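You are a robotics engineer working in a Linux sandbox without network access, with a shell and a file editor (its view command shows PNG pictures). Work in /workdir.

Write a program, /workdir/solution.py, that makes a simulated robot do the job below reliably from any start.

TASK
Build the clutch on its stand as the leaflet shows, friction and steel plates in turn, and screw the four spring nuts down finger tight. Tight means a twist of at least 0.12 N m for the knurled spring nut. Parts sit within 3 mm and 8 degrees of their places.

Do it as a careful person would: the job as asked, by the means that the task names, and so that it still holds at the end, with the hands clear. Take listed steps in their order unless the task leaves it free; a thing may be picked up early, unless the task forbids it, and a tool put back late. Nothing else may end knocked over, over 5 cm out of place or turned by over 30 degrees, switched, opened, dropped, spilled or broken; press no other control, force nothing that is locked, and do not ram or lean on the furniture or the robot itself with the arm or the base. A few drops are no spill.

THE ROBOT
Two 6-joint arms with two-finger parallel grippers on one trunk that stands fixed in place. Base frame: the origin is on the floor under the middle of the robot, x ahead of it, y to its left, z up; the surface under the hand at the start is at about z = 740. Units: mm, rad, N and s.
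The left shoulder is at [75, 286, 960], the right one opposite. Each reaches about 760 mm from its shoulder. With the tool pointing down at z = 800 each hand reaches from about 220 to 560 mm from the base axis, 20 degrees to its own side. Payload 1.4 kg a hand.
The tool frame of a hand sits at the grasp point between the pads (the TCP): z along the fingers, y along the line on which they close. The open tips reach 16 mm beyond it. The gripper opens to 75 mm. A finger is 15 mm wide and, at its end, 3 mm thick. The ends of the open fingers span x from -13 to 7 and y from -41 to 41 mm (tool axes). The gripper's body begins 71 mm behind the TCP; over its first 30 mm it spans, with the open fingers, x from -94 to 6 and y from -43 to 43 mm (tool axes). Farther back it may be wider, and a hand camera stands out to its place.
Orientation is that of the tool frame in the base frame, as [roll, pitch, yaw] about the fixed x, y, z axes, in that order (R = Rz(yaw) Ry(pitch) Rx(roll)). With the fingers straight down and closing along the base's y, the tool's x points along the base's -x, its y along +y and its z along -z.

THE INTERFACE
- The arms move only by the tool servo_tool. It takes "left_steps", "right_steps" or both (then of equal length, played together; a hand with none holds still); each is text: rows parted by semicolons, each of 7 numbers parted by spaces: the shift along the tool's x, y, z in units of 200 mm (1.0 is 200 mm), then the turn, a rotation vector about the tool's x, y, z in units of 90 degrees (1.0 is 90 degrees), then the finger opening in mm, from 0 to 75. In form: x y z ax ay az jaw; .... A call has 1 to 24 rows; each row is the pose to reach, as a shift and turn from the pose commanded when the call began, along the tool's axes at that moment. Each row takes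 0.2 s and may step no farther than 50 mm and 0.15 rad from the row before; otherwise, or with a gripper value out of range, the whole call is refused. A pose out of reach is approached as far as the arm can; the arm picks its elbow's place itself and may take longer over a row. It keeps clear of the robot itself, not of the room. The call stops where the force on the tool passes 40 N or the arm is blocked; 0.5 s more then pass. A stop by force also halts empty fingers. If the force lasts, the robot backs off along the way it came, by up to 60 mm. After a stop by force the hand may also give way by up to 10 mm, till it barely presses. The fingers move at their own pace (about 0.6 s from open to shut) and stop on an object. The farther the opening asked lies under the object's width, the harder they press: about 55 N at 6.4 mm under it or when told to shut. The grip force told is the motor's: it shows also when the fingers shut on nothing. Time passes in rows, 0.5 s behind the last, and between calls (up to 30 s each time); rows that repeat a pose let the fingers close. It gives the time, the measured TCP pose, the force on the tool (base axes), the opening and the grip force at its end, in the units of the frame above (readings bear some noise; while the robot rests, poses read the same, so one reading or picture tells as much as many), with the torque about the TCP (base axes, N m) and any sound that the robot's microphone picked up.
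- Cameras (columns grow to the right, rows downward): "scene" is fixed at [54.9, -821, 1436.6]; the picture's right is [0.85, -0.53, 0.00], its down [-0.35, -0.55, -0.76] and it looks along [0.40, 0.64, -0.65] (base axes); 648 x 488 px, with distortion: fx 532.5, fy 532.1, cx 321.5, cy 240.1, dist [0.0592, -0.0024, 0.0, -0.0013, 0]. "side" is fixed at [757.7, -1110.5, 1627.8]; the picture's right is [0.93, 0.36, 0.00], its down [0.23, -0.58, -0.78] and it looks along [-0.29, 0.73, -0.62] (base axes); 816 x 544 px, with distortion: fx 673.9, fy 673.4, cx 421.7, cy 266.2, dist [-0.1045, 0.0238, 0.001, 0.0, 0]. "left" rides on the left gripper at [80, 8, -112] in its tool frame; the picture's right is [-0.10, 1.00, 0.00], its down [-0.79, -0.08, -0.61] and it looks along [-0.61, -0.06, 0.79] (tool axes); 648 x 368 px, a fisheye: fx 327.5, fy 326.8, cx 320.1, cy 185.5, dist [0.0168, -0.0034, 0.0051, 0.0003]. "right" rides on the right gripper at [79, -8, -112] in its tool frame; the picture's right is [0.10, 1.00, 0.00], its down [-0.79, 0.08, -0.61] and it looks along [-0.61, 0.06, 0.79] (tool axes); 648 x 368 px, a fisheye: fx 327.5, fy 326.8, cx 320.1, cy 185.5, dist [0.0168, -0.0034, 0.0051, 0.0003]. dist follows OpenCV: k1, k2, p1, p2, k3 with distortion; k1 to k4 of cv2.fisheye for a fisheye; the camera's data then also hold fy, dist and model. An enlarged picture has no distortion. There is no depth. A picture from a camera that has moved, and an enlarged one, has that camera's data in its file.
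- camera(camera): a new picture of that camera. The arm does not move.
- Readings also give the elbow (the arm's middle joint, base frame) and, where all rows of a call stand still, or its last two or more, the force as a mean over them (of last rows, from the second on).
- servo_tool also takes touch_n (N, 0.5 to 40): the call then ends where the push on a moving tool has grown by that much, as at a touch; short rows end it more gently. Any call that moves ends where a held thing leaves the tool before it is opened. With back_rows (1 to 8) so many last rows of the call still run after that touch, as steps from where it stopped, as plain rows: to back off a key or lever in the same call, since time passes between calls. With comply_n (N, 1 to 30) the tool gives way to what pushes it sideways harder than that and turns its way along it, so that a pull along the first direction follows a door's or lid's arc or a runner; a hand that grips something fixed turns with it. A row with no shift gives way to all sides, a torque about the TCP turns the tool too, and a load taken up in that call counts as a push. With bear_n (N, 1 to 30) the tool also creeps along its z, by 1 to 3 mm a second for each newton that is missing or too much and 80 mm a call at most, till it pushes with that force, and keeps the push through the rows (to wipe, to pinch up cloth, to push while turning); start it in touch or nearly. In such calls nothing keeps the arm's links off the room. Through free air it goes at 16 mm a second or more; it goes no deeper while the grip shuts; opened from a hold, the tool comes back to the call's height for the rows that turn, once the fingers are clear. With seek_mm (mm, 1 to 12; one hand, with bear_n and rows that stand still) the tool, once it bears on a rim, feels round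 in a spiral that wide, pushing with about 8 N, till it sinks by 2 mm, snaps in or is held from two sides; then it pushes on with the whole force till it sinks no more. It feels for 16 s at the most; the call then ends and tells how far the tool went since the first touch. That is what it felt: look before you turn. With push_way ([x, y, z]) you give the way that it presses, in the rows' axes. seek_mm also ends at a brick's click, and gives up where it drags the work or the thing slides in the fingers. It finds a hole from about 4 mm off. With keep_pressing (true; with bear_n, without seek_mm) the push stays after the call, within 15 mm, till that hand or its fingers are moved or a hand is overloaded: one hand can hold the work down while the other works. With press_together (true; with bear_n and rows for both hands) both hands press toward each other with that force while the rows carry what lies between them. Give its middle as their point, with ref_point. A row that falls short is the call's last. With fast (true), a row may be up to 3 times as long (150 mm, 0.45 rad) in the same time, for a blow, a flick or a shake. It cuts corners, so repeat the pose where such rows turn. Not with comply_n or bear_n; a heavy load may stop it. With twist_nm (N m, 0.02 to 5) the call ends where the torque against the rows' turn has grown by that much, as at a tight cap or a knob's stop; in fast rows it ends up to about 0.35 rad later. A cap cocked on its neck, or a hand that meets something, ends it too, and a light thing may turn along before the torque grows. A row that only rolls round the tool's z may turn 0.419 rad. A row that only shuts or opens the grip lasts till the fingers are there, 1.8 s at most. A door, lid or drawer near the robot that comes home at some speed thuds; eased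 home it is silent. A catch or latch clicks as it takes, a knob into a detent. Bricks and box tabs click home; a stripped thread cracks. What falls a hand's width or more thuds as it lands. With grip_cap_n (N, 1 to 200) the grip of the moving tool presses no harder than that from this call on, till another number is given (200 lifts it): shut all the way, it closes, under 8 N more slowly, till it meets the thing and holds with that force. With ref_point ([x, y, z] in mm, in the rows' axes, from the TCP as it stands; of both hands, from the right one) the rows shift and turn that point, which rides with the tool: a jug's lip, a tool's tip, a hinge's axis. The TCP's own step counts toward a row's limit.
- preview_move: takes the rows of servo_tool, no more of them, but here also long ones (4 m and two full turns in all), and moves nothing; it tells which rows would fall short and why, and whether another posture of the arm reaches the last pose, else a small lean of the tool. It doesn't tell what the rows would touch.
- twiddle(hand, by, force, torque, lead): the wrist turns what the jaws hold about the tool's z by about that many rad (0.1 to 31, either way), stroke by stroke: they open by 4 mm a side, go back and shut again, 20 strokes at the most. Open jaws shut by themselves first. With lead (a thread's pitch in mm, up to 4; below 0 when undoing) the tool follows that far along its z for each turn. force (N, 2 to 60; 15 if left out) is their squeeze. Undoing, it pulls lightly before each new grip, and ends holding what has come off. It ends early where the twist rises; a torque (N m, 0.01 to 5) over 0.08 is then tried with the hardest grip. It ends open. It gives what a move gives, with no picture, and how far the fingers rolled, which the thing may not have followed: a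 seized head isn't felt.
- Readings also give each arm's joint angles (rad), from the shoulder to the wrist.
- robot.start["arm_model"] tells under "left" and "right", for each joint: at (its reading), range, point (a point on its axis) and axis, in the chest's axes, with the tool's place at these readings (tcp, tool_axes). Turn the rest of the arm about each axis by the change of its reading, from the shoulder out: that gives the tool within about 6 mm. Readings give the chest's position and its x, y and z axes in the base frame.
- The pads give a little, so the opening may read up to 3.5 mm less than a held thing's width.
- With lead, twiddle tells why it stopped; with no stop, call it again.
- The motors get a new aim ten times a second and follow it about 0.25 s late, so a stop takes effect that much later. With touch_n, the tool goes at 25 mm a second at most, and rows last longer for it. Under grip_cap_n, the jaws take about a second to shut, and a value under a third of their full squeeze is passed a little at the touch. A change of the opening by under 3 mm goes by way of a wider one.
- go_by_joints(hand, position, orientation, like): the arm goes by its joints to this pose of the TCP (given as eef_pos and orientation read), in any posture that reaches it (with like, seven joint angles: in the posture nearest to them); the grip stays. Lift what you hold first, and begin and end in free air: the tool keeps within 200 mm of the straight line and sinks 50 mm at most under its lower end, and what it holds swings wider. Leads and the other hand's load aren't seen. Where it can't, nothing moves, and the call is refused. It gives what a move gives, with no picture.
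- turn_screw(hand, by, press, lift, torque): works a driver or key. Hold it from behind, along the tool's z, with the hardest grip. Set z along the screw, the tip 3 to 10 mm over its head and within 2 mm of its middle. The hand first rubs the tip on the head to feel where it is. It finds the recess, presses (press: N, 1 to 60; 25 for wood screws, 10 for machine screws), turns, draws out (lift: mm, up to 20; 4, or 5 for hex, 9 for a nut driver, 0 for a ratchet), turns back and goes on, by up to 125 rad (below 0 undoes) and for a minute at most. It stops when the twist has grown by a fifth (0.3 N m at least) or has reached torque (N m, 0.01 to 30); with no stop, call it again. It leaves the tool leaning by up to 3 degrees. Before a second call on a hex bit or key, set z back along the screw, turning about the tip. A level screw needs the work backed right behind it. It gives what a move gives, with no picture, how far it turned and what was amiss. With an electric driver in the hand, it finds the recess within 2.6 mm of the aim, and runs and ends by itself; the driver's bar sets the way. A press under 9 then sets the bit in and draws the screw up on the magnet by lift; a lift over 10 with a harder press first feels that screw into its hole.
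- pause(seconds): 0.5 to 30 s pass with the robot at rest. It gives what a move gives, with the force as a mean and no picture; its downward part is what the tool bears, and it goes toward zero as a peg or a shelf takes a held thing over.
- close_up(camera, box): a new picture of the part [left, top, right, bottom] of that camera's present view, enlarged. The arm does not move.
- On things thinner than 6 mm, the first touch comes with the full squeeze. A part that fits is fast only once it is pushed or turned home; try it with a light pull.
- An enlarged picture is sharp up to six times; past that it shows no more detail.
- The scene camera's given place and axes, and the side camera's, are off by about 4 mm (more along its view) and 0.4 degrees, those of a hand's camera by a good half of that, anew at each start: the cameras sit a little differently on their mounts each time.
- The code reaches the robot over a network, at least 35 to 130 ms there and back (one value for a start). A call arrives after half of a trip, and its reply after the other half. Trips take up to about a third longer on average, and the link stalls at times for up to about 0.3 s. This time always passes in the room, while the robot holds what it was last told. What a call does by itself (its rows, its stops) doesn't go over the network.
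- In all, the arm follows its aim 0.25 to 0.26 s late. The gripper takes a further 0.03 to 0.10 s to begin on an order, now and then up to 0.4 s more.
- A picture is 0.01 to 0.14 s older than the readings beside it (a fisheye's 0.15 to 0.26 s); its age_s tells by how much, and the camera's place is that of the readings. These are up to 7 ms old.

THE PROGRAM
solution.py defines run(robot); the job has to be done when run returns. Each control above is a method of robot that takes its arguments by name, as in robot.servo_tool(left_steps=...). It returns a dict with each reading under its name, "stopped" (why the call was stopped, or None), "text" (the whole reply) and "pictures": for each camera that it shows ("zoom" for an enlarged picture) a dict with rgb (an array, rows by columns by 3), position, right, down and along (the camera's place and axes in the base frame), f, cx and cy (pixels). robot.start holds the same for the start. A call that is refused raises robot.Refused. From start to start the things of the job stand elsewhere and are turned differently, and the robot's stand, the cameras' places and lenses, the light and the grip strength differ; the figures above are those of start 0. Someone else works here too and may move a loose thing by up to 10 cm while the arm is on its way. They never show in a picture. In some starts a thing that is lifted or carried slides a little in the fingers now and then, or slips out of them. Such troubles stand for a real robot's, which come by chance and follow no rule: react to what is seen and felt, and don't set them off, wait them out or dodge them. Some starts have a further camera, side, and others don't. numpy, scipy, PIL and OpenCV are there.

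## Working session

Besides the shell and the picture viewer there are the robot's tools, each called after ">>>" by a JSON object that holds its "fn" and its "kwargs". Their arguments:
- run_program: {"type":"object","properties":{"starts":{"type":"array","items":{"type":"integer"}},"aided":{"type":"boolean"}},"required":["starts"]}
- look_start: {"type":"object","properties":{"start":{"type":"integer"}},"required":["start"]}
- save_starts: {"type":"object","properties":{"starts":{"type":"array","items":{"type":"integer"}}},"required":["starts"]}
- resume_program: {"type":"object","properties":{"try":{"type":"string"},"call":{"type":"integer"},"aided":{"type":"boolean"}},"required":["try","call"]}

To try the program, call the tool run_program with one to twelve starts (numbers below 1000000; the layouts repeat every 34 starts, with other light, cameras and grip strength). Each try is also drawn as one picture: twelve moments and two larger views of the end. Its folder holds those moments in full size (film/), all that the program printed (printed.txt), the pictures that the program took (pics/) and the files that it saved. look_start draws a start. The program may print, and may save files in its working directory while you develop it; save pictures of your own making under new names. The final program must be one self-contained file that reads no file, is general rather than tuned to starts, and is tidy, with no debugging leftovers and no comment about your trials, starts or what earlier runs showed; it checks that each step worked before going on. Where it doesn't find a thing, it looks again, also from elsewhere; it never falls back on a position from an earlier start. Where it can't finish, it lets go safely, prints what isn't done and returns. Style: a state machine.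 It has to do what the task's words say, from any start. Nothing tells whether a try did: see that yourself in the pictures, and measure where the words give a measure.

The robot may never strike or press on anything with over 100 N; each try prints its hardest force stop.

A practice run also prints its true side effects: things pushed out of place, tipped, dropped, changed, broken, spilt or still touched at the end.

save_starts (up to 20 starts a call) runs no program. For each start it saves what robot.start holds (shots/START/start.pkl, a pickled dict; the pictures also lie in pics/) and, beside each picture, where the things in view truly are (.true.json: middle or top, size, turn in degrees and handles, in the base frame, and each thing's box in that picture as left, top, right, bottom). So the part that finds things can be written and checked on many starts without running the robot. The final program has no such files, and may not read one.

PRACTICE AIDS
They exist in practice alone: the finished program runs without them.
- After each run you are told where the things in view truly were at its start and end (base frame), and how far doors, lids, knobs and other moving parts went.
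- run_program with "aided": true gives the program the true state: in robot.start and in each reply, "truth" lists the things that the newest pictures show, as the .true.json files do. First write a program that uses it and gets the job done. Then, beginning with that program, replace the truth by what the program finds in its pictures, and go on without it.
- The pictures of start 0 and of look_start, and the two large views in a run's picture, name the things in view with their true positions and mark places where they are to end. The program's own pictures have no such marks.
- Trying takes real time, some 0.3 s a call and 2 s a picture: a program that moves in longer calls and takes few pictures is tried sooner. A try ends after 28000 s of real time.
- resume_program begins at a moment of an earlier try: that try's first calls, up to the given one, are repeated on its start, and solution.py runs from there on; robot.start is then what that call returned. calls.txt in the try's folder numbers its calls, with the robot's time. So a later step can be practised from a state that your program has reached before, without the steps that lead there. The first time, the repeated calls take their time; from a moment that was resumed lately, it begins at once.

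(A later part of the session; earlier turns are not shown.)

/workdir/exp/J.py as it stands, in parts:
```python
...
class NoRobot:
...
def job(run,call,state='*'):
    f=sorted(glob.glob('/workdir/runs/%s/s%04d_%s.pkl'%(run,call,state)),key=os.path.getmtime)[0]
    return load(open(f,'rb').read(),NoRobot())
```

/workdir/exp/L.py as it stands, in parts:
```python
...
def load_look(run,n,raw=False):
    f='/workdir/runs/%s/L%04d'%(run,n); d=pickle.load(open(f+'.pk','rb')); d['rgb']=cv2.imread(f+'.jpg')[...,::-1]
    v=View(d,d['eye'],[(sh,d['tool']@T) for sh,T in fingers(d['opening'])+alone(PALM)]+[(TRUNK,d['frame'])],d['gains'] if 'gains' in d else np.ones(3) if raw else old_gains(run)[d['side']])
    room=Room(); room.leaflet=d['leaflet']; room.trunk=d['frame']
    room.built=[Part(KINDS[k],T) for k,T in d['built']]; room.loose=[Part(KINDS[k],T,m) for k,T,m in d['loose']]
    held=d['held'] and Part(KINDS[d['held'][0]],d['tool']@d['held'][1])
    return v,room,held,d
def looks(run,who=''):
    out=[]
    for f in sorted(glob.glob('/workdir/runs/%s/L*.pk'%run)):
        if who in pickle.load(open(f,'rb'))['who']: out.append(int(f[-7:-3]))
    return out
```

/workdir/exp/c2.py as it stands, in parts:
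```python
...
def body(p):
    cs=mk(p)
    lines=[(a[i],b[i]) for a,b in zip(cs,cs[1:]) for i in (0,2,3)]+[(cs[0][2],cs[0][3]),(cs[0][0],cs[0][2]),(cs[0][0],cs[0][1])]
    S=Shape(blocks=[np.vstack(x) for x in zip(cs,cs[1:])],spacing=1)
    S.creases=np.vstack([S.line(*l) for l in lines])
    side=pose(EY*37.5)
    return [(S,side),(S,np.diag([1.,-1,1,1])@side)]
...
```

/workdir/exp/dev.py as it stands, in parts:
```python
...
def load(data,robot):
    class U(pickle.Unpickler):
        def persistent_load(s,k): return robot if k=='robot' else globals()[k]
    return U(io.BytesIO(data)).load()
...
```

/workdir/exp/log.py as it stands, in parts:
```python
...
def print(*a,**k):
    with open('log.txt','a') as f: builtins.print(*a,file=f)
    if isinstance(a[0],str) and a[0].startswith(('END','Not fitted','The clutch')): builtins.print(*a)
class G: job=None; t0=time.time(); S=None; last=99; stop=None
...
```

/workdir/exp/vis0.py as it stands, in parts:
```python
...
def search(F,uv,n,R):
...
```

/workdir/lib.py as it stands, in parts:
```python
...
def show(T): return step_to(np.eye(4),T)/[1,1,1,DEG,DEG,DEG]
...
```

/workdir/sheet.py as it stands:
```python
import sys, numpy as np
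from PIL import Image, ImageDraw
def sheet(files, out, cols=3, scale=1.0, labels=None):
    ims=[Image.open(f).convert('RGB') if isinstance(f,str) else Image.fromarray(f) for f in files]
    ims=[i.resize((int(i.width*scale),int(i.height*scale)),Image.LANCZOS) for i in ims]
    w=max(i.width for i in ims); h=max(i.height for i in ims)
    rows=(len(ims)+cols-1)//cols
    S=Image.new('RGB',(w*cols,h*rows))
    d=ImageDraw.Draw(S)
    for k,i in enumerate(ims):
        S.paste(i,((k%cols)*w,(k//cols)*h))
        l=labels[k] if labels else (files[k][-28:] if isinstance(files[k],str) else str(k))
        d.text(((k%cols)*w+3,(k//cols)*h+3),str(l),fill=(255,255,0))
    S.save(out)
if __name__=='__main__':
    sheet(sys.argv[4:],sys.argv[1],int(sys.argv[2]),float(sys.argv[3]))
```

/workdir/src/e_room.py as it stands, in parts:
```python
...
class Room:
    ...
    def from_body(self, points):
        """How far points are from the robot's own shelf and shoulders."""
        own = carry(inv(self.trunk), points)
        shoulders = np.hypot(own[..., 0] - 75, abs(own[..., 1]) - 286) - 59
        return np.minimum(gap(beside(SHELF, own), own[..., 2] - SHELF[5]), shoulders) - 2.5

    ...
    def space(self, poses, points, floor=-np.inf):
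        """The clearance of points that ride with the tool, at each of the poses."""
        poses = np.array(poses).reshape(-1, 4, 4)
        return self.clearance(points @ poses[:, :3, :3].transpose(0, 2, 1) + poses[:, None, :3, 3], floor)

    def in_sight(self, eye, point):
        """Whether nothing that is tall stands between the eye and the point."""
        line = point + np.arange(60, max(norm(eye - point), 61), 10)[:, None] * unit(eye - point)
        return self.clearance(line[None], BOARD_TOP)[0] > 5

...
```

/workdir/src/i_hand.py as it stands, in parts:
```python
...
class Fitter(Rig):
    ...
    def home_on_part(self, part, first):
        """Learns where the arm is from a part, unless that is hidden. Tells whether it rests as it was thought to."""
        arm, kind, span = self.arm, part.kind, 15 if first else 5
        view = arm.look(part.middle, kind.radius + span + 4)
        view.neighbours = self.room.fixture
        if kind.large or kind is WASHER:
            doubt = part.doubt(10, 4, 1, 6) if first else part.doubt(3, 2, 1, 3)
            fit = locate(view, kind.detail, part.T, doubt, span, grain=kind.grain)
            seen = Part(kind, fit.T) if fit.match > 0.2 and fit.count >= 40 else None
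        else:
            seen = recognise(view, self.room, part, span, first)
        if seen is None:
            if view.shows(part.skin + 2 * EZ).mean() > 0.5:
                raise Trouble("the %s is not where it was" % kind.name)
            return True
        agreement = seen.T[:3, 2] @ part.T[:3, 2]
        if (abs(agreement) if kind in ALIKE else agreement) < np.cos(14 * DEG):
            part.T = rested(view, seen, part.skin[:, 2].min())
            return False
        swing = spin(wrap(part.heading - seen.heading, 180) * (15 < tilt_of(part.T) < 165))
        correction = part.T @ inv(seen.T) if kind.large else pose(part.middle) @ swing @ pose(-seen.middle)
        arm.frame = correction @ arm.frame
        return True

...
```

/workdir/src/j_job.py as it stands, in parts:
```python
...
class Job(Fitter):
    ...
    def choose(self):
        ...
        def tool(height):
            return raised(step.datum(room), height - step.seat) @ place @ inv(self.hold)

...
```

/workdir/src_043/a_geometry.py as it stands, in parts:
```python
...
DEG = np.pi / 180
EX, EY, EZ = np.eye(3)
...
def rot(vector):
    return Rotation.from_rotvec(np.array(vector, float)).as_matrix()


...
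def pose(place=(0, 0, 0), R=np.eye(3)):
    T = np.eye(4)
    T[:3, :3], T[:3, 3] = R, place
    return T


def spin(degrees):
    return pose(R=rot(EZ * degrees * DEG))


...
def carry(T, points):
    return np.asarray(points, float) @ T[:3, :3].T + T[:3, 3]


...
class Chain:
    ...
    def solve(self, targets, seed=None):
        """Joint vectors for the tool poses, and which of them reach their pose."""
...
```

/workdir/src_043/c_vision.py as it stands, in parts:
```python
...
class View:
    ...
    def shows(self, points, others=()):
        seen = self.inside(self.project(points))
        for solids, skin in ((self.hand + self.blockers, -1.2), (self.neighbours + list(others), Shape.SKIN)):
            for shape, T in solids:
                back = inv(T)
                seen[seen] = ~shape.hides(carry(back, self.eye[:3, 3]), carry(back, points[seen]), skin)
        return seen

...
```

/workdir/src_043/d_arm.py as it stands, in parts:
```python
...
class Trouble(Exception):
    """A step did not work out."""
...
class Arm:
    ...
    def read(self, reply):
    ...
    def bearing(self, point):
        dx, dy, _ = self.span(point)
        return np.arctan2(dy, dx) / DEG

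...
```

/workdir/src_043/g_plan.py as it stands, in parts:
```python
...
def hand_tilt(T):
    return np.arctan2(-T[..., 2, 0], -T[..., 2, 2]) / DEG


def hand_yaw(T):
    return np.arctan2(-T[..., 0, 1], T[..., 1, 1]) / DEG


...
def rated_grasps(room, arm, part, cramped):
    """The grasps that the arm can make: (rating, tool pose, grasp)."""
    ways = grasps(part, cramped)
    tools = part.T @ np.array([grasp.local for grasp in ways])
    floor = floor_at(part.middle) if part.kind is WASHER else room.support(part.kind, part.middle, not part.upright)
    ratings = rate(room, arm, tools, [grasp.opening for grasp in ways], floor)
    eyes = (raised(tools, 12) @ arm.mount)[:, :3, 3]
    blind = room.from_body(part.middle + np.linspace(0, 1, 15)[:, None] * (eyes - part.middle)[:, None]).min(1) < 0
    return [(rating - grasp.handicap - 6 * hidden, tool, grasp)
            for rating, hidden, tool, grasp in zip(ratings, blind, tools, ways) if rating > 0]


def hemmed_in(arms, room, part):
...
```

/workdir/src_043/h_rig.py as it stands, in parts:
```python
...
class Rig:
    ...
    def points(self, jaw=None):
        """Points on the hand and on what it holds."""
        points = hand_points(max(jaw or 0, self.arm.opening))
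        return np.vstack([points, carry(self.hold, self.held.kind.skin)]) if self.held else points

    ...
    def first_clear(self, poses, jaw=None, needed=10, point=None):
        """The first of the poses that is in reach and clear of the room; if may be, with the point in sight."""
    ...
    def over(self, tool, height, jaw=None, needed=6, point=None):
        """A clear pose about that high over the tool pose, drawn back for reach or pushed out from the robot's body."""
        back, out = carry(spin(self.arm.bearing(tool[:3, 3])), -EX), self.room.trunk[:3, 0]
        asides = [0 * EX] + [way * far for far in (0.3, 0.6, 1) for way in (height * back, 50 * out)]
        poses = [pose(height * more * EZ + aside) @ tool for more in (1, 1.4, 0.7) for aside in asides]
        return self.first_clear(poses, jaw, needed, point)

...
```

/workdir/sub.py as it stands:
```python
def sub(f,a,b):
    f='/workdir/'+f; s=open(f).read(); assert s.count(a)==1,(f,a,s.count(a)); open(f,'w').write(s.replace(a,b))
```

View /workdir/v/b67.png

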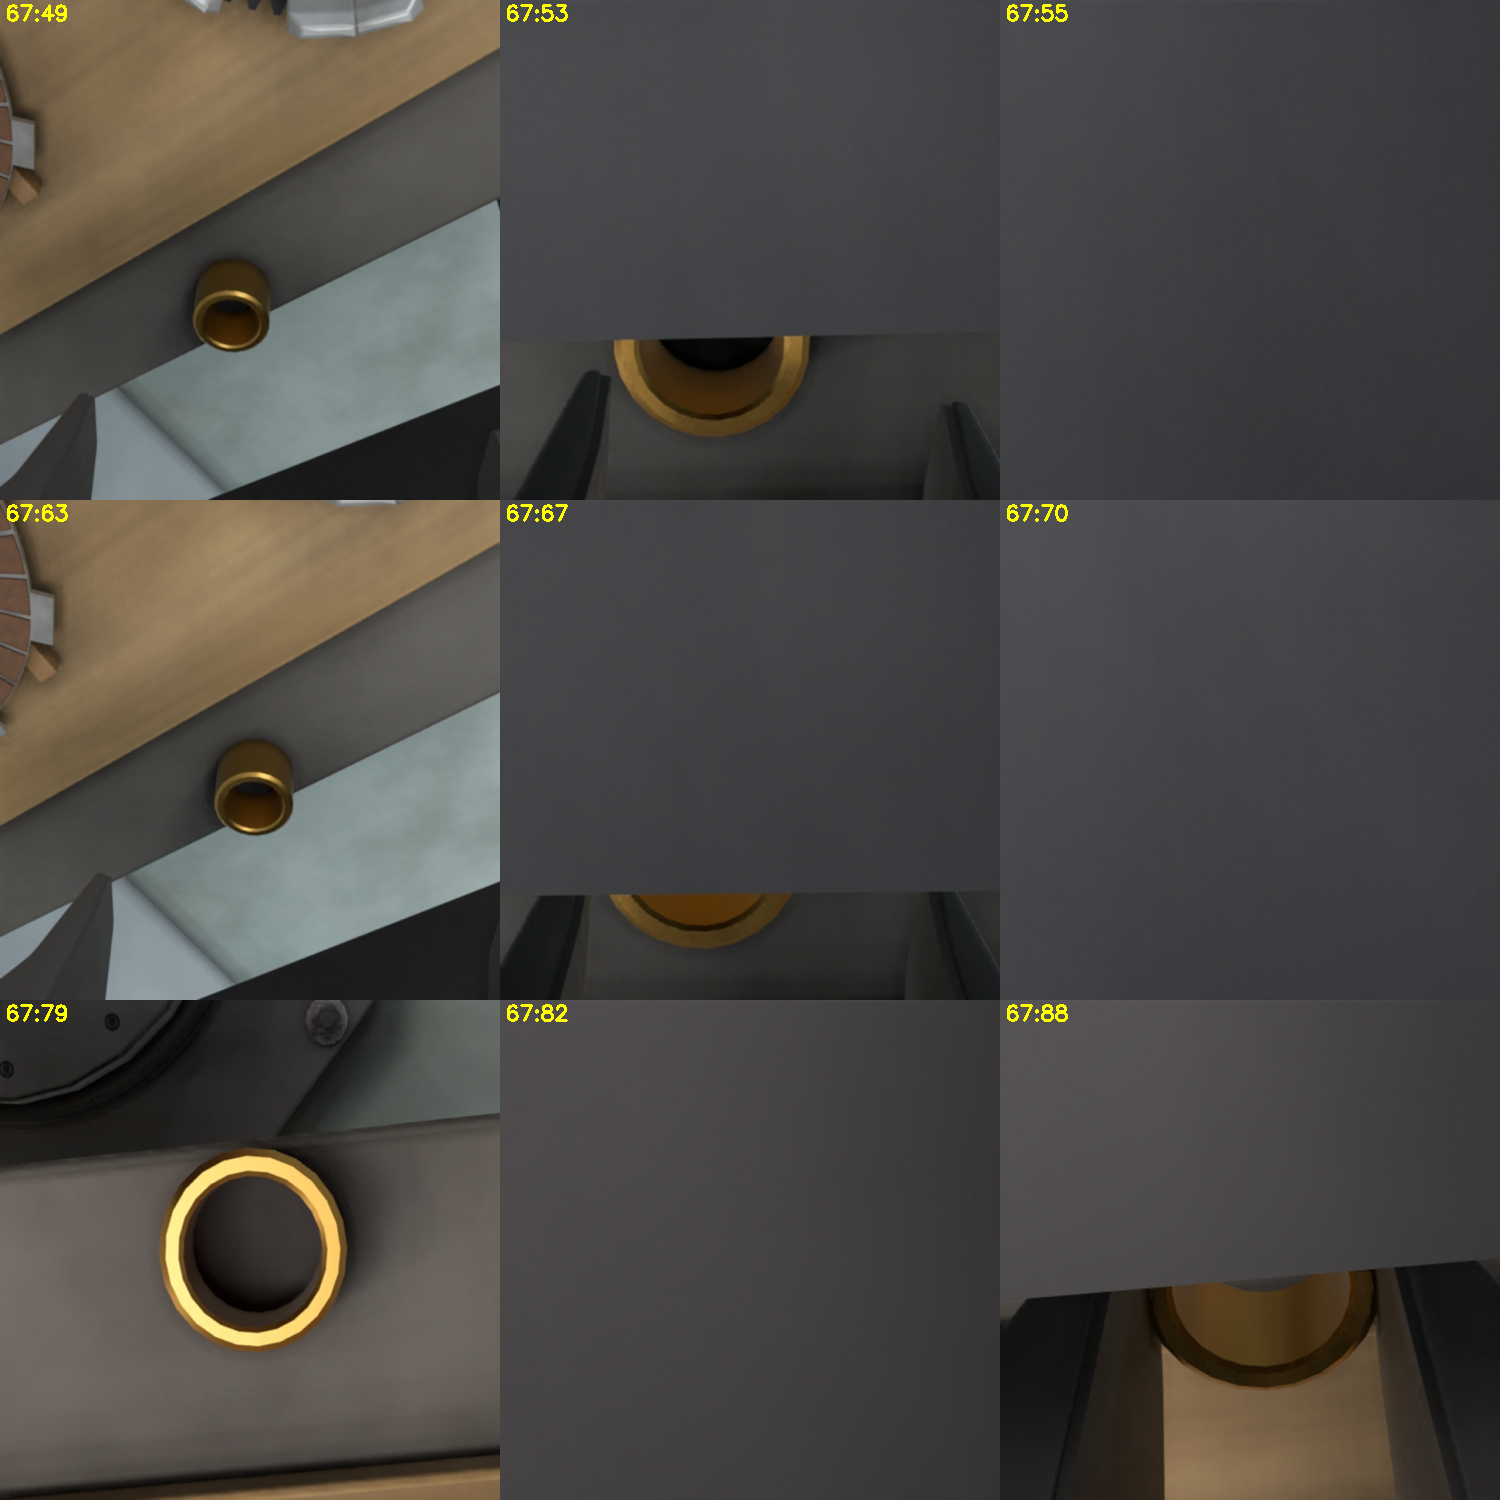

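```bash
cd /workdir && cat src/h_rig.py; sed -n 150,230p src/e_room.py; grep -n "def shows" -A14 src/c_vision.py
```

```text
# ---------------------------------------------------------------------------
# The two arms in the room: getting about, and learning how the arms sit.
# ---------------------------------------------------------------------------

class Rig:
    """One arm works while the other is parked at its side."""

    SIGHT = np.array([-np.sin(22 * DEG), 0, np.cos(22 * DEG)])  # the camera's clearest way past the fingertips
    PARKING = {"left": hand_pose((250, 420, 1010), 30), "right": hand_pose((200, -560, 1000), -60)}

    def __init__(self, robot):
        self.robot = robot
        self.arms = self.right, self.left = Arm(robot, "right"), Arm(robot, "left")
        self.arm = self.right
        self.room = Room()
        self.room.trunk = self.arm.calibrated
        self.held = self.hold = None  # the part in the hand, and its pose in the tool's frame
        self.sightings = []

    @property
    def builder(self):
        return min(self.arms, key=lambda arm: norm(arm.span(np.zeros(3))))

    def points(self, jaw=None):
        """Points on the hand and on what it holds."""
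        points = hand_points(max(jaw or 0, self.arm.opening))
        return np.vstack([points, carry(self.hold, self.held.kind.skin)]) if self.held else points

    def go(self, goal, jaw=None):
        self.arm.rush(self.room.route(self.arm, goal, self.points(jaw)), jaw)

    def park(self):
        self.arm.frame = self.arm.calibrated
        self.go(self.arm.frame @ self.PARKING[self.arm.side])

    def use(self, arm):
        if arm is not self.arm:
            self.park()
            self.arm = arm

    def first_clear(self, poses, jaw=None, needed=10, point=None):
        """The first of the poses that is in reach and clear of the room; if may be, with the point in sight."""
        room, points, clear = self.room, self.points(jaw), []
        for T in np.array(poses)[self.arm.solve(poses)[1] > 0]:
            if room.space(T, points)[0] > needed and room.from_body(carry(T, points)).min() > room.RESERVE + 4:
                if point is None or room.in_sight((T @ self.arm.mount)[:3, 3], point):
                    return T
                clear.append(T)
        if not clear:
            raise Unreachable("no clear pose is within reach")
        return clear[0]

    def over(self, tool, height, jaw=None, needed=6, point=None):
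        """A clear pose about that high over the tool pose, drawn back for reach or pushed out from the robot's body."""
        back, out = carry(spin(self.arm.bearing(tool[:3, 3])), -EX), self.room.trunk[:3, 0]
        asides = [0 * EX] + [way * far for far in (0.3, 0.6, 1) for way in (height * back, 50 * out)]
        poses = [pose(height * more * EZ + aside) @ tool for more in (1, 1.4, 0.7) for aside in asides]
        return self.first_clear(poses, jaw, needed, point)

    def face(self, point, distance, yaw=None, tilt=5, jaw=None):
        """Brings the camera to look at a point from that far, about as yaw and tilt say."""
        self.arm.frame = self.arm.calibrated
        bearing = self.arm.bearing(point)
        yaw = bearing if yaw is None else yaw
        turns = wrap(bearing - yaw) * np.array([0, 0.3, 0.6, 1, 1, 1, 1, 1]) + [0, 0, 0, 0, -35, 35, -70, 70]
        stances = [(far, turn, more) for far in (1, 1.15, 0.88, 1.35) for turn in turns
                   for more in (0, 10, -10, 20, -20, 30, -30, 40) if -30 < tilt + more < 50]
        stances.sort(key=lambda stance: 6 * abs(stance[0] - 1) + abs(stance[1]) / 45 + abs(stance[2]) / 20)
        poses = [hand_pose(point, yaw + turn, tilt + more) @ pose(-self.arm.mount[:3, 3] - far * distance * self.SIGHT)
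                 for far, turn, more in stances]
        self.go(self.first_clear(poses, jaw, 12, point), jaw)

    def stand_back(self):
        self.face(40 * EZ, 340, jaw=75)

    def home(self, view, body, pivot, doubt, span, grain=0.8, least=0.2):
        """Corrects where the arm is thought to be, by a body in view whose place is known."""
        correction, fit = register(view, body, pivot, doubt, span, grain, least)
        self.arm.frame = correction @ self.arm.frame
        return fit.match > least

    def follow_stand(self):
        """Moves the frame of the work along with the stand, if the arm has found that far from where it was."""
        moved = self.arm.frame @ inv(self.arm.calibrated)
        if norm(moved[:2, 3]) > 10:
            shift = pose((*moved[:2, 3], 0)) @ spin(yaw_of(moved))
            self.room.trunk = shift @ self.room.trunk
            for arm in self.arms:
                arm.calibrated = shift @ arm.calibrated

    def find_stand(self):
        """Looks over the bench for the stand's red base, and moves the frame of the work to it."""
        for x, y in ((0, 0), (0, -220), (0, 220), (-150, -110), (-150, 110), (140, 0)):
            self.face(np.array([x, y, 0.0]), 380)
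            view = self.arm.look()
            red = view.rgb[..., 0] > 1.55 * view.rgb[..., 1:].max(2) + 5
            _, _, boxes, centres = cv2.connectedComponentsWithStats(red.astype(np.uint8))
            for k in np.argsort(-boxes[1:, 4])[:2] + 1:
                guess = pose(view.at_height(centres[k], 0)[0])
                fit = locate(view, alone(STAND), guess, [30, 30, 12, 6, 6, 20], 30, range(-40, 50, 10), 2.5, 8)
                if fit.match > 0.3 and fit.count > 150:
                    frame = inv(pose(fit.T[:3, 3]) @ spin(wrap(yaw_of(fit.T), 90))) @ self.arm.frame
                    for arm in self.arms:
                        arm.frame = arm.calibrated = self.room.trunk = frame
                    return
        raise Trouble("the stand is not to be seen")

    def calibrate(self):
        """Views the stand from several postures, to learn how far the arm's links lie from their readings."""
        arm, origin = self.arm, np.zeros(3)
        stances = (0, 10, 0), (-35, 20, 10), (35, 20, -10), (0, -10, 0), (-50, 0, -15), (50, 0, 15), (0, 35, 0)
        for yaw, tilt, lean in stances:
            poses = np.array([hand_pose(origin, arm.bearing(origin) + yaw * k, tilt + more, lean * k) @ pose((x, 0, -z))
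                              for more in (0, 10, 20) for k in (1, 0.6) for x, z in ((40, 135), (60, 190))])
            q, spare = arm.solve(poses)
            if spare.max() > 0:
                arm.rush([q[np.argmax(spare > 0)]])
                view = arm.look(10 * EZ, 125 if self.sighted(arm) < 2 else 100)
                rough = scan(view, alone(STAND), [spin(a) for a in (-6, 0, 6)], 70, 3, 2)[:3]
                fit = best_of(refine(view, alone(STAND), guess.T, guess.T, [20, 20, 20, 5, 5, 5],
                                     (24, 16, 10, 6, 3, 2, 2)) for guess in rough or [Fit(ORIGIN)])
                if fit.match > 0.3:
                    self.sightings.append((arm, arm.links, inv(view.eye) @ fit.T, origin, 1))
                    self.adjust()
                    arm.gains = arm.gains / np.exp(colour_cast(view, fit.T) / self.sighted(arm))
        if self.sighted(arm) < 2:
            raise Trouble("the %s camera does not see the stand well" % arm.side)

    def sighted(self, arm):
        return sum(sighting[0] is arm for sighting in self.sightings)

    def adjust(self):
        """Chooses the arms' errors and the stand's place so that all sightings of the bench agree.

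        A sighting is an arm, its link angles, the stand's pose as its camera saw it, the point
        that was looked at, and a weight.
        """
        def frames(x):
            return [inv(pose(x[18:21]) @ spin(x[21])) @ pose(shift) for shift in (x[6:9], x[15:18])]

        def residuals(x):
            errors = [x[:18] / np.tile([1, 1, 1, 4, 4, 4, 3, 3, 3], 2)]
            for arm, frame, offsets in zip(self.arms, frames(x), (x[:6], x[9:15])):
                for hand, links, seen, pivot, weight in self.sightings:
                    if hand is arm:
                        T = frame @ arm.chain.tool(links + offsets * DEG) @ arm.mount @ seen @ pose(pivot)
                        errors.append(weight * step_to(pose(pivot), T) / np.repeat([2, 0.4 * DEG], 3))
            return np.concatenate(errors)

        stand = inv(self.room.trunk)
        first = np.r_[self.right.offsets / DEG, 0, 0, 0, self.left.offsets / DEG, 0, 0, 0, stand[:3, 3], yaw_of(stand)]
        x = least_squares(residuals, first, loss="soft_l1", x_scale=1.0).x
        for arm, frame, offsets in zip(self.arms, frames(x), (x[:6], x[9:15])):
            arm.offsets, arm.frame, arm.calibrated = offsets * DEG, frame, frame
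        self.room.trunk = inv(pose(x[18:21]) @ spin(x[21]))

    def from_body(self, points):
        """How far points are from the robot's own shelf and shoulders."""
        own = carry(inv(self.trunk), points)
        shoulders = np.hypot(own[..., 0] - 75, abs(own[..., 1]) - 286) - 59
        return np.minimum(gap(beside(SHELF, own), own[..., 2] - SHELF[5]), shoulders) - 2.5

    def clearance(self, points, floor):
        """For each set of points, the least distance to the things that rise above floor."""
        shape, points = points.shape[:-1], points.reshape(-1, 3)
        _, y, z = points.T
        bins = gap(np.minimum(y + BOARD[3] + 150, BOARD[3] + 45 - y), z - 90)
        body = self.from_body(points)
        least = np.minimum(np.maximum(body - self.RESERVE, np.minimum(body, body / 10)), bins)
        if floor < TABLE_TOP:
            least = np.minimum(least, z - TABLE_TOP)
        if self.leaflet:
            behind, aside = self.behind_leaflet(points)
            least = np.minimum(least, gap(np.maximum(-behind, aside), z - 300))
        low = np.flatnonzero(z < 75 + self.ROOMY)
        points, nearest = points[low], least[low]
        x, y, z = points.T
        for box in [BOARD, BLOCK, PEDESTAL, self.BASE] + RAILS:
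            near = (beside(box, points) < self.ROOMY) & (box[5] > floor)
            nearest[near] = np.minimum(nearest[near], gap(beside(box, points[near]), z[near] - box[5]))
        for cx, cy, _, outer, _, top in PEGS + self.SHAFT:
            nearest = np.minimum(nearest, gap(np.hypot(x - cx, y - cy) - outer, z - top))
        for part in self.loose + self.built:
            cx, cy, cz = part.middle
            near = np.maximum.reduce([abs(x - cx), abs(y - cy), z - cz]) < part.kind.radius + self.ROOMY + 3
            nearest[near] = np.minimum(nearest[near], part.distance(points[near]))
        least[low] = nearest
        return least.reshape(shape).min(-1)

    def space(self, poses, points, floor=-np.inf):
        """The clearance of points that ride with the tool, at each of the poses."""
        poses = np.array(poses).reshape(-1, 4, 4)
        return self.clearance(points @ poses[:, :3, :3].transpose(0, 2, 1) + poses[:, None, :3, 3], floor)

    def in_sight(self, eye, point):
        """Whether nothing that is tall stands between the eye and the point."""
        line = point + np.arange(60, max(norm(eye - point), 61), 10)[:, None] * unit(eye - point)
        return self.clearance(line[None], BOARD_TOP)[0] > 5

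    def route(self, arm, goal, points):
        """Link angles that lead the arm to the pose goal, as low as leaves it clear of the room."""
        def leeway(poses):
            lowest = (poses[:, 2, :3] @ points.T).min(1) + poses[:, 2, 3]
            return np.minimum(self.space(poses, points), lowest - self.CRUISE + 22)

        start, end = arm.tool, arm.angles_for([goal])[0]
        ends = np.array([start, goal])
        needed = leeway(ends) - 1
        best = -np.inf, None
        for rise, out in self.DETOURS:
            height = min(start[2, 3], goal[2, 3]) + rise
            path = [arm.links] + [q for T in ends for q in self.above(arm, T, height, out)] + [end]
            fine = np.vstack([np.linspace(a, b, int(np.abs(b - a).max() / (1.5 * DEG)) + 2)
                              for a, b in zip(path, path[1:])])
            poses = arm.tool_at(fine)
            away = norm(poses[:, None, :3, 3] - ends[:, :3, 3], axis=2)
            spare = (leeway(poses) - np.minimum((needed + away / 4).min(1), 22)).min()
            if spare >= 0:
                return path[1:]
            if spare > best[0]:
                best = spare, path[1:]
        if best[0] < -12:
            raise Unreachable("no clear way for the arm")
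        return best[1]

    def above(self, arm, T, height, out):
        """The link angles, if any, for a pose that high over T and that much farther out, or as near as is in reach."""
        if height < T[2, 3] + 5 and not out:
            return []
        outward = carry(spin(arm.bearing(T[:3, 3])), EX)
        shift = EZ * max(height - T[2, 3], 0) + self.trunk[:3, 0] * out
        q, spare = arm.solve([pose(shift + outward * d) @ T for d in (0, -15, 15, -30, 30, -50, -80, -120)])
        return list(q[spare > 0][:1])
56:    def shows(self, points, others=()):
57-        seen = self.inside(self.project(points))
58-        for solids, skin in ((self.hand + self.blockers, -1.2), (self.neighbours + list(others), Shape.SKIN)):
59-            for shape, T in solids:
60-                back = inv(T)
61-                seen[seen] = ~shape.hides(carry(back, self.eye[:3, 3]), carry(back, points[seen]), skin)
62-        return seen
63-
64-    def silhouette(self, points):
65-        """The mask of the convex hull of the points."""
66-        mask = np.zeros(self.size[::-1], np.uint8)
67-        return cv2.fillConvexPoly(mask, cv2.convexHull(self.project(points).clip(-9999, 9999).astype(np.int32)), 1) > 0
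68-
69-    def sample(self, image, pixels):
70-        pixels = pixels.astype(np.float32)
```

```bash
cd /workdir && cat exp/J.py; cat lib.py | head -20; cat > /tmp/k.py <<'E'
exec(open('/workdir/exp/J.py').read())
j=job('043_start67',49); G.job=j
if isinstance(j,tuple): j=j[0]
arm=j.arm; p=j.plan; part=p.part; tool=part.T@p.grasp.local; room=j.room
print(arm.side,show(inv(room.trunk)),carry(inv(room.trunk),part.middle),hand_tilt(tool),hand_yaw(tool),arm.bearing(part.middle))
height=45
back, out = carry(spin(arm.bearing(tool[:3, 3])), -EX), room.trunk[:3, 0]
asides = [0 * EX] + [way * far for far in (0.3, 0.6, 1) for way in (height * back, 50 * out)]
pts=j.points(p.grasp.opening)
for more in (1,1.4,0.7,2):
  for a in asides:
    T=pose(height*more*EZ+a)@tool
    print(more,a,'spare %.1f space %.1f body %.1f'%(arm.solve([T])[1][0],room.space(T,pts)[0],room.from_body(carry(T,pts)).min()),room.in_sight((T@arm.mount)[:3,3],part.middle),carry(inv(room.trunk),(T@arm.mount)[:3,3]))
E
python3 /tmp/k.py
```

```text
"""dev: load a saved job state offline"""
exec(open('/workdir/lib.py').read())
exec(open('/workdir/exp/dev.py').read())
import __main__,sys,types
class NoRobot:
    class Refused(Exception): pass
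def job(run,call,state='*'):
    f=sorted(glob.glob('/workdir/runs/%s/s%04d_%s.pkl'%(run,call,state)),key=os.path.getmtime)[0]
    return load(open(f,'rb').read(),NoRobot())
"""dev: exec the source modules into one namespace, plus drawing helpers"""
import sys; sys.path.insert(0,"/workdir")
import glob as _g
for _f in sorted(_g.glob('/workdir/src/[a-z]_*.py')): exec(compile(open(_f).read(),_f,'exec'))
import pickle,sys,time,json,glob,os
from sheet import sheet
np.set_printoptions(precision=2,suppress=True,linewidth=200)
def draw(view,items,up=1,gain=1.0):
    im=np.clip(view.rgb*gain,0,255).astype(np.uint8)
    if up!=1: im=cv2.resize(im,None,fx=up,fy=up,interpolation=cv2.INTER_CUBIC)
    for body,T in items:
        P,px,n=view.outline(body,T)
        if not len(P): continue
        off,st=view.nearest_edges(px,n,2)
        for u,o,s in zip(px,off,st):
            x,y=np.round((u+0.5)*up-0.5).astype(int); im[y:y+2,x:x+2]=(0,255,0) if s>0 and abs(o)<1.0 else (255,0,255)
    return im
def show(T): return step_to(np.eye(4),T)/[1,1,1,DEG,DEG,DEG]
def tile(ims,name,k=4,size=360,labels=None):
    out=[]Traceback (most recent call last):
  File "/tmp/k.py", line 2, in <module>
    j=job('043_start67',49); G.job=j
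                             ^
NameError: name 'G' is not defined
```

```bash
cd /workdir && sed -i 's/; G.job=j//; s/job(.043_start67.,49)/job("043_start67",49,"PICK")/' /tmp/k.py && python3 /tmp/k.py
```

```text
right [ 454.4 -164.5  761.9    0.     0.    -0.2] [197.  156.3 745.4] -12.0 -7.500000000000004 73.2835535370602
1 [0. 0. 0.] spare 4.3 space 3.0 body 12.0 False [136.2 153.9 931. ]
1 [ -3.8 -13.    0. ] spare 6.9 space 0.8 body 8.2 False [132.4 140.9 931. ]
1 [15.  0.  0.] spare 2.6 space 18.0 body 27.0 False [151.2 153.9 931. ]
1 [ -7.5 -25.9   0. ] spare 9.2 space 0.4 body 4.4 False [128.5 128.  931. ]
1 [30.   0.1  0. ] spare 0.5 space 33.0 body 42.0 False [166.2 153.9 931. ]
1 [-12.6 -43.2   0. ] spare 13.8 space -0.7 body -0.7 False [123.5 110.7 931. ]
1 [50.   0.2  0. ] spare -1.8 space 28.3 body 62.0 True [186.2 153.9 931. ]
1.4 [0. 0. 0.] spare 3.6 space 3.0 body 12.0 False [136.2 153.9 949. ]
1.4 [ -3.8 -13.    0. ] spare 6.4 space 0.8 body 8.2 False [132.4 140.9 949. ]
1.4 [15.  0.  0.] spare 1.8 space 18.0 body 27.0 False [151.2 153.9 949. ]
1.4 [ -7.5 -25.9   0. ] spare 8.7 space 0.4 body 4.4 False [128.5 128.  949. ]
1.4 [30.   0.1  0. ] spare -0.2 space 33.0 body 42.0 False [166.2 153.9 949. ]
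1.4 [-12.6 -43.2   0. ] spare 12.9 space -0.7 body -0.7 False [123.5 110.7 949. ]
1.4 [50.   0.2  0. ] spare -3.2 space 44.4 body 62.0 True [186.2 153.9 949. ]
0.7 [0. 0. 0.] spare 4.6 space 3.0 body 12.0 False [136.2 153.9 917.5]
0.7 [ -3.8 -13.    0. ] spare 7.3 space 0.8 body 8.2 False [132.4 140.9 917.5]
0.7 [15.  0.  0.] spare 3.0 space 18.0 body 27.0 False [151.2 153.9 917.5]
0.7 [ -7.5 -25.9   0. ] spare 9.5 space 0.4 body 4.4 False [128.5 128.  917.5]
0.7 [30.   0.1  0. ] spare 1.1 space 21.0 body 42.0 False [166.2 153.9 917.5]
0.7 [-12.6 -43.2   0. ] spare 14.3 space -0.7 body -0.7 False [123.5 110.7 917.5]
0.7 [50.   0.2  0. ] spare -1.4 space 16.5 body 48.9 True [186.2 153.9 917.5]
2 [0. 0. 0.] spare 2.2 space 3.0 body 12.0 False [136.2 153.9 976. ]
2 [ -3.8 -13.    0. ] spare 5.2 space 0.8 body 8.2 False [132.4 140.9 976. ]
2 [15.  0.  0.] spare 0.2 space 18.0 body 27.0 False [151.2 153.9 976. ]
2 [ -7.5 -25.9   0. ] spare 7.7 space 0.4 body 4.4 False [128.5 128.  976. ]
2 [30.   0.1  0. ] spare -1.4 space 33.0 body 42.0 True [166.2 153.9 976. ]
2 [-12.6 -43.2   0. ] spare 11.1 space -0.7 body -0.7 False [123.5 110.7 976. ]
2 [50.   0.2  0. ] spare -90.0 space 53.0 body 62.0 True [186.2 153.9 976. ]
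```

```bash
cd /workdir && python3 - <<'E'
from sub import sub
sub('src/h_rig.py','''        """A clear pose about that high over the tool pose, drawn back for reach or pushed out from the robot's body."""
        back, out = carry(spin(self.arm.bearing(tool[:3, 3])), -EX), self.room.trunk[:3, 0]
        asides = [0 * EX] + [way * far for far in (0.3, 0.6, 1) for way in (height * back, 50 * out)]
        poses = [pose(height * more * EZ + aside) @ tool for more in (1, 1.4, 0.7) for aside in asides]
        return self.first_clear(poses, jaw, needed, point)
''','''        """A clear pose about that high over the tool pose, drawn back for reach or pushed out from the robot's body.

        To have a point in sight past that body, the hand may also lean.
        """
        back, out = carry(spin(self.arm.bearing(tool[:3, 3])), -EX), self.room.trunk[:3, 0]
        asides = [0 * EX] + [way * far for far in (0.3, 0.6, 1) for way in (height * back, 50 * out)]
        leans = [pose(R=rot(EY * lean * DEG)) for lean in ((0,) if point is None else (0, 10, 20))]
        poses = [pose(height * more * EZ + aside) @ tool @ lean
                 for lean in leans for more in (1, 1.4, 0.7) for aside in asides]
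        return self.first_clear(poses, jaw, needed, point)
''')
E
cat > /tmp/k.py <<'E'
exec(open('/workdir/exp/J.py').read())
for f in sorted(glob.glob('/workdir/runs/043_*/s*_PICK.pkl')+glob.glob('/workdir/runs/040_*/s*_PICK.pkl')):
    try: j=load(open(f,'rb').read(),NoRobot())
    except Exception as e: continue
    p=j.plan; j.arm=arm=p.arm; part=p.part; tool=part.T@p.grasp.local; room=j.room
    if room.from_body(part.middle+80*EZ)>75: continue
    V=j.over(tool,75 if part.kind.large else 45,p.grasp.opening,point=part.middle)
    print(f[14:],arm.side,part.kind.name,carry(inv(room.trunk),part.middle).round(),'tilt %.0f->%.0f yaw %.0f bearing %.0f'%(hand_tilt(tool),hand_tilt(V),hand_yaw(tool),arm.bearing(part.middle)),(V-tool)[:3,3].round(),room.in_sight((V@arm.mount)[:3,3],part.middle),carry(inv(room.trunk),(V@arm.mount)[:3,3]).round())
E
python3 /tmp/k.py
```

```text
040_start34/s0579_PICK.pkl right spring [236.  62. 749.] tilt 15->15 yaw 90 bearing 64 [15. -0. 45.] True [258. -44. 892.]
040_start42/s0533_PICK.pkl right spring [ 212. -285.  745.] tilt -12->-12 yaw 37 bearing 6 [15. -0. 45.] True [ 185. -326.  931.]
040_start67/s0049_PICK.pkl right bush [197. 157. 745.] tilt -12->-12 yaw 0 bearing 73 [ 0.  0. 45.] False [137. 146. 931.]
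043_start34/s0509_PICK.pkl right spring [236.  58. 748.] tilt 45->45 yaw 150 bearing 64 [ 0.  0. 45.] True [359.  -5. 827.]
043_start39/s0530_PICK.pkl right release bearing [ 228. -426.  749.] tilt -12->-12 yaw -1 bearing -38 [ 0.  0. 45.] True [ 174. -434.  934.]
043_start39/s0643_PICK.pkl right spring [219.  58. 746.] tilt -12->-12 yaw -0 bearing 66 [ 0.  0. 45.] True [164.  49. 926.]
043_start39/s0675_PICK.pkl right spring [ 213. -338.  746.] tilt -18->-18 yaw 0 bearing -15 [ 0.  0. 45.] True [ 171. -346.  933.]
043_start39/s0900_PICK.pkl right spring nut [202. -97. 741.] tilt -18->-18 yaw 8 bearing 56 [15.  0. 45.] True [ 178. -110.  929.]
043_start39/s0912_PICK.pkl right spring nut [ 217. -136.  742.] tilt -12->-12 yaw 0 bearing 46 [ 0.  0. 45.] True [ 163. -144.  926.]
043_start39/s0984_PICK.pkl right spring nut [202. -97. 741.] tilt -18->-18 yaw 22 bearing 56 [15.  0. 45.] True [ 183. -120.  933.]
043_start39/s0988_PICK.pkl right spring nut [202. -96. 738.] tilt -18->-18 yaw -8 bearing 56 [15.  0. 45.] True [175. -99. 927.]
043_start39/s1000_PICK.pkl right spring nut [202. -96. 741.] tilt -18->-18 yaw -8 bearing 56 [15.  0. 45.] True [176. -99. 929.]
043_start42/s0719_PICK.pkl right spring [ 211. -285.  746.] tilt -18->-18 yaw -38 bearing 7 [15. -0. 45.] True [ 185. -263.  934.]
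043_start42/s0896_PICK.pkl right spring nut [ 196. -360.  741.] tilt -18->-18 yaw 15 bearing -24 [30. -0. 45.] True [ 185. -378.  930.]
043_start42/s0902_PICK.pkl right spring nut [ 202. -229.  741.] tilt -18->-18 yaw -0 bearing 28 [15. -0. 45.] True [ 173. -236.  930.]
043_start42/s0989_PICK.pkl right spring nut [ 196. -359.  741.] tilt -18->-18 yaw 15 bearing -24 [30. -0. 45.] True [ 185. -377.  930.]
043_start67/s0049_PICK.pkl right bush [197. 156. 745.] tilt -12->-12 yaw -8 bearing 73 [15.  0. 45.] False [151. 154. 931.]
043_start67/s0063_PICK.pkl right bush [197. 156. 746.] tilt -12->-12 yaw -8 bearing 73 [15.  0. 45.] False [151. 153. 931.]
043_start67/s0076_PICK.pkl left bush [197. 148. 745.] tilt -12->-12 yaw 0 bearing -48 [50.  0. 45.] True [187. 154. 928.]
043_start67/s0717_PICK.pkl right spring [ 240. -216.  756.] tilt 15->15 yaw 90 bearing 26 [15.  0. 45.] True [ 265. -328.  902.]
043_start67/s0749_PICK.pkl right spring [216. -87. 746.] tilt -12->-12 yaw 30 bearing 54 [ 0.  0. 45.] True [ 170. -126.  937.]
```

```bash
cd /workdir && cp src_043/h_rig.py src/h_rig.py && python3 - <<'E'
from sub import sub
sub('src/g_plan.py','''    blind = room.from_body(part.middle + np.linspace(0, 1, 15)[:, None] * (eyes - part.middle)[:, None]).min(1) < 0
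    return [(rating - grasp.handicap - 6 * hidden, tool, grasp)
''','''    blind = room.from_body(part.middle + np.linspace(0, 1, 15)[:, None] * (eyes - part.middle)[:, None]).min(1) < 0
    if blind.any():  # worse still if the hand can't peer past the robot's body from farther out
        blind = blind * (1 + 2 * (arm.solve(pose(50 * room.trunk[:3, 0] + 45 * EZ) @ tools)[1] < 0))
    return [(rating - grasp.handicap - 6 * hidden, tool, grasp)
''')
sub('src/i_hand.py','''        if seen is None:
            if view.shows(part.skin + 2 * EZ).mean() > 0.5:
                raise Trouble("the %s is not where it was" % kind.name)
            return True
''','''        if view.shows(part.skin + 2 * EZ).mean() < 0.5 and (seen is None or seen.match < 0.4 and not kind.large):
            return True
        if seen is None:
            raise Trouble("the %s is not where it was" % kind.name)
''')
E
cat > /tmp/k.py <<'E'
exec(open('/workdir/exp/J.py').read())
for run,n in (('043_start67',45),('043_start42',894),('043_start39',900)):
    j=job(run,n,'CHOOSE'); s=j.choose(); p=j.plan; tool=p.part.T@p.grasp.local
    print(run,s,p.arm.side,p.rating,p.part.kind.name,p.part.middle,hand_tilt(tool),hand_yaw(tool),p.spot is None)
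# how often would a small part count as hidden, when it is seen
exec(open('/workdir/exp/L.py').read())
for run in sorted(os.path.basename(p) for p in glob.glob('/workdir/runs/043_start*')):
    log=open('/workdir/runs/%s/log.txt'%run).read(); out=[]
    for n in looks(run,'home_on_part'):
        v,room,held,d=load_look(run,n); p=min(room.loose,key=lambda p:norm(p.middle-d['args'][0]))
        v.neighbours=room.fixture; s=v.shows(p.skin+2*EZ).mean(); m=re.search(r'L%d seen .* m(0\.\d+)'%n,log)
        if s<0.5 and m: out.append('%d %s %.2f m%s'%(n,p.kind.name,s,m[1]))
    print(run,out)
E
python3 /tmp/k.py
```

```text
043_start67 State.LOOK right 20.14688417060032 bush [-256.   309.9  -17. ] -18.0 2.7271972169648366e-16 True
043_start42 State.LOOK right 23.7040691483601 spring nut [-260.5 -199.1  -20.1] -18.0 15.000000000000002 True
043_start39 State.PICK right 7.993558721935263 spring nut [-257.8   63.9  -20.5] -17.999999999999996 7.500000000000001 False
043_start34 []
043_start35 ['889 spring nut 0.07 m0.46', '892 spring nut 0.22 m0.42', '899 spring nut 0.33 m0.39']
043_start36 []
043_start39 []
043_start41 []
043_start42 []
043_start43 []
043_start44 []
043_start49 []
043_start54 []
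043_start63 []
043_start67 ['53 bush 0.06 m0.31']
```

```bash
cd /workdir && ./st 043_start35 043_start42; grep -n -B6 "clutch is not to be seen" runs/043_start35/log.txt | cut -c1-170 | head -40; grep -n -B7 "steel plate has slipped" runs/043_start42/log.txt | cut -c1-170 | head -50
```

```text
== 043_start35
[77] #1 Pick: stopped in row 2 (right hand): the held thing left the tool; the comm; [471] #10 Pick: the release bearing is not where it was; [481] #10 Pick: the release bearing is not where it was; [538] #10 Check: the clutch is not to be seen; [637] #13 Check: the clutch is not to be seen; [873] #16 Check: the spring nut is not to be seen in its place; [882] #16 Choose: no spring nut is seen within reach; [892] #16 Choose: no spring nut is seen within reach; [896] #16 Pick: stopped in row 3 (right hand): the force on the tool passed its limit; [904] #16 Choose: no spring nut is seen within reach; [906] #16 Choose: no spring nut is seen within reach; [906] #16 Not fitted: spring nut, spring nut, spring nut, lifter pin.; [906] #16 END built 16 calls 907 t 1716 wall 3889 cpu 225
== 043_start42
[61] #0 stage; [159] #2 Fit: the thrust washer does not go in; [236] #2 stage; [367] #5 Pick: stopped in row 2 (right hand): the held thing left the tool; the comm; [384] #5 Pick: stopped in row 1 (right hand): the held thing left the tool; the comm; [402] #5 Pick: stopped in row 1 (right hand): the held thing left the tool; the comm; [505] #8 Pick: stopped in row 3 (right hand): the held thing left the tool; the comm; [993] #18 Choose: no spring nut is seen within reach; [995] #18 Choose: no spring nut is seen within reach; [997] #18 Choose: no spring nut is seen within reach; [999] #18 Choose: no spring nut is seen within reach; [1001] #18 Choose: no spring nut is seen within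 reach; [1001] #18 Not fitted: spring nut, lifter pin.; [1001] #18 END built 18 calls 1002 t 1879 wall 4444 cpu 296
363-   L536 enter<fit m=0.33 n=1441 [-0.4 -0.3 -0.3 -0.   0.  -0. ] held [ 0.4 -0.2 51.5] TRUE [ 0. -1. 52.] y-20 t0
364-   let go at [ 0.4 -0.2 51.5] tilt 0 [-0.7 -0.4 -1.1]
365-[538] t918 w1501 #10 CHECK 
366-   L540 see_site<check m=0.08 n=2176 [ 5.9  5.7  5.1  0.2  0.3 -0. ] 
367-   L540 see_site<check m=0.19 n=2172 [14.7  8.3 27.1  0.2  0.3 -0.7] 
368-   L540 see_site<check m=0.08 n=2176 [ 5.9  5.7  5.1  0.2  0.3 -0. ] 
369:Check: the clutch is not to be seen
--
442-   L635 enter<fit m=0.36 n=1941 [-0.5 -0.2 -1.1  0.  -0.1 -0. ] held [-19.   18.8  49.7] TRUE [-19.  19.  50.] y-125 t0
443-   let go at [-19.   18.8  49.7] tilt 0 [0.9 0.6 0.9]
444-[637] t1086 w1807 #13 CHECK 
445-   L639 see_site<check m=0.10 n=2468 [11.2 -2.3  6.2  0.1  0.  -0. ] 
446-   L639 see_site<check m=0.23 n=2122 [21.5  9.3 23.5  1.1 -0.1 -0.2] 
447-   L639 see_site<check m=0.10 n=2468 [11.2 -2.3  6.2  0.1  0.  -0. ] 
448:Check: the clutch is not to be seen
```

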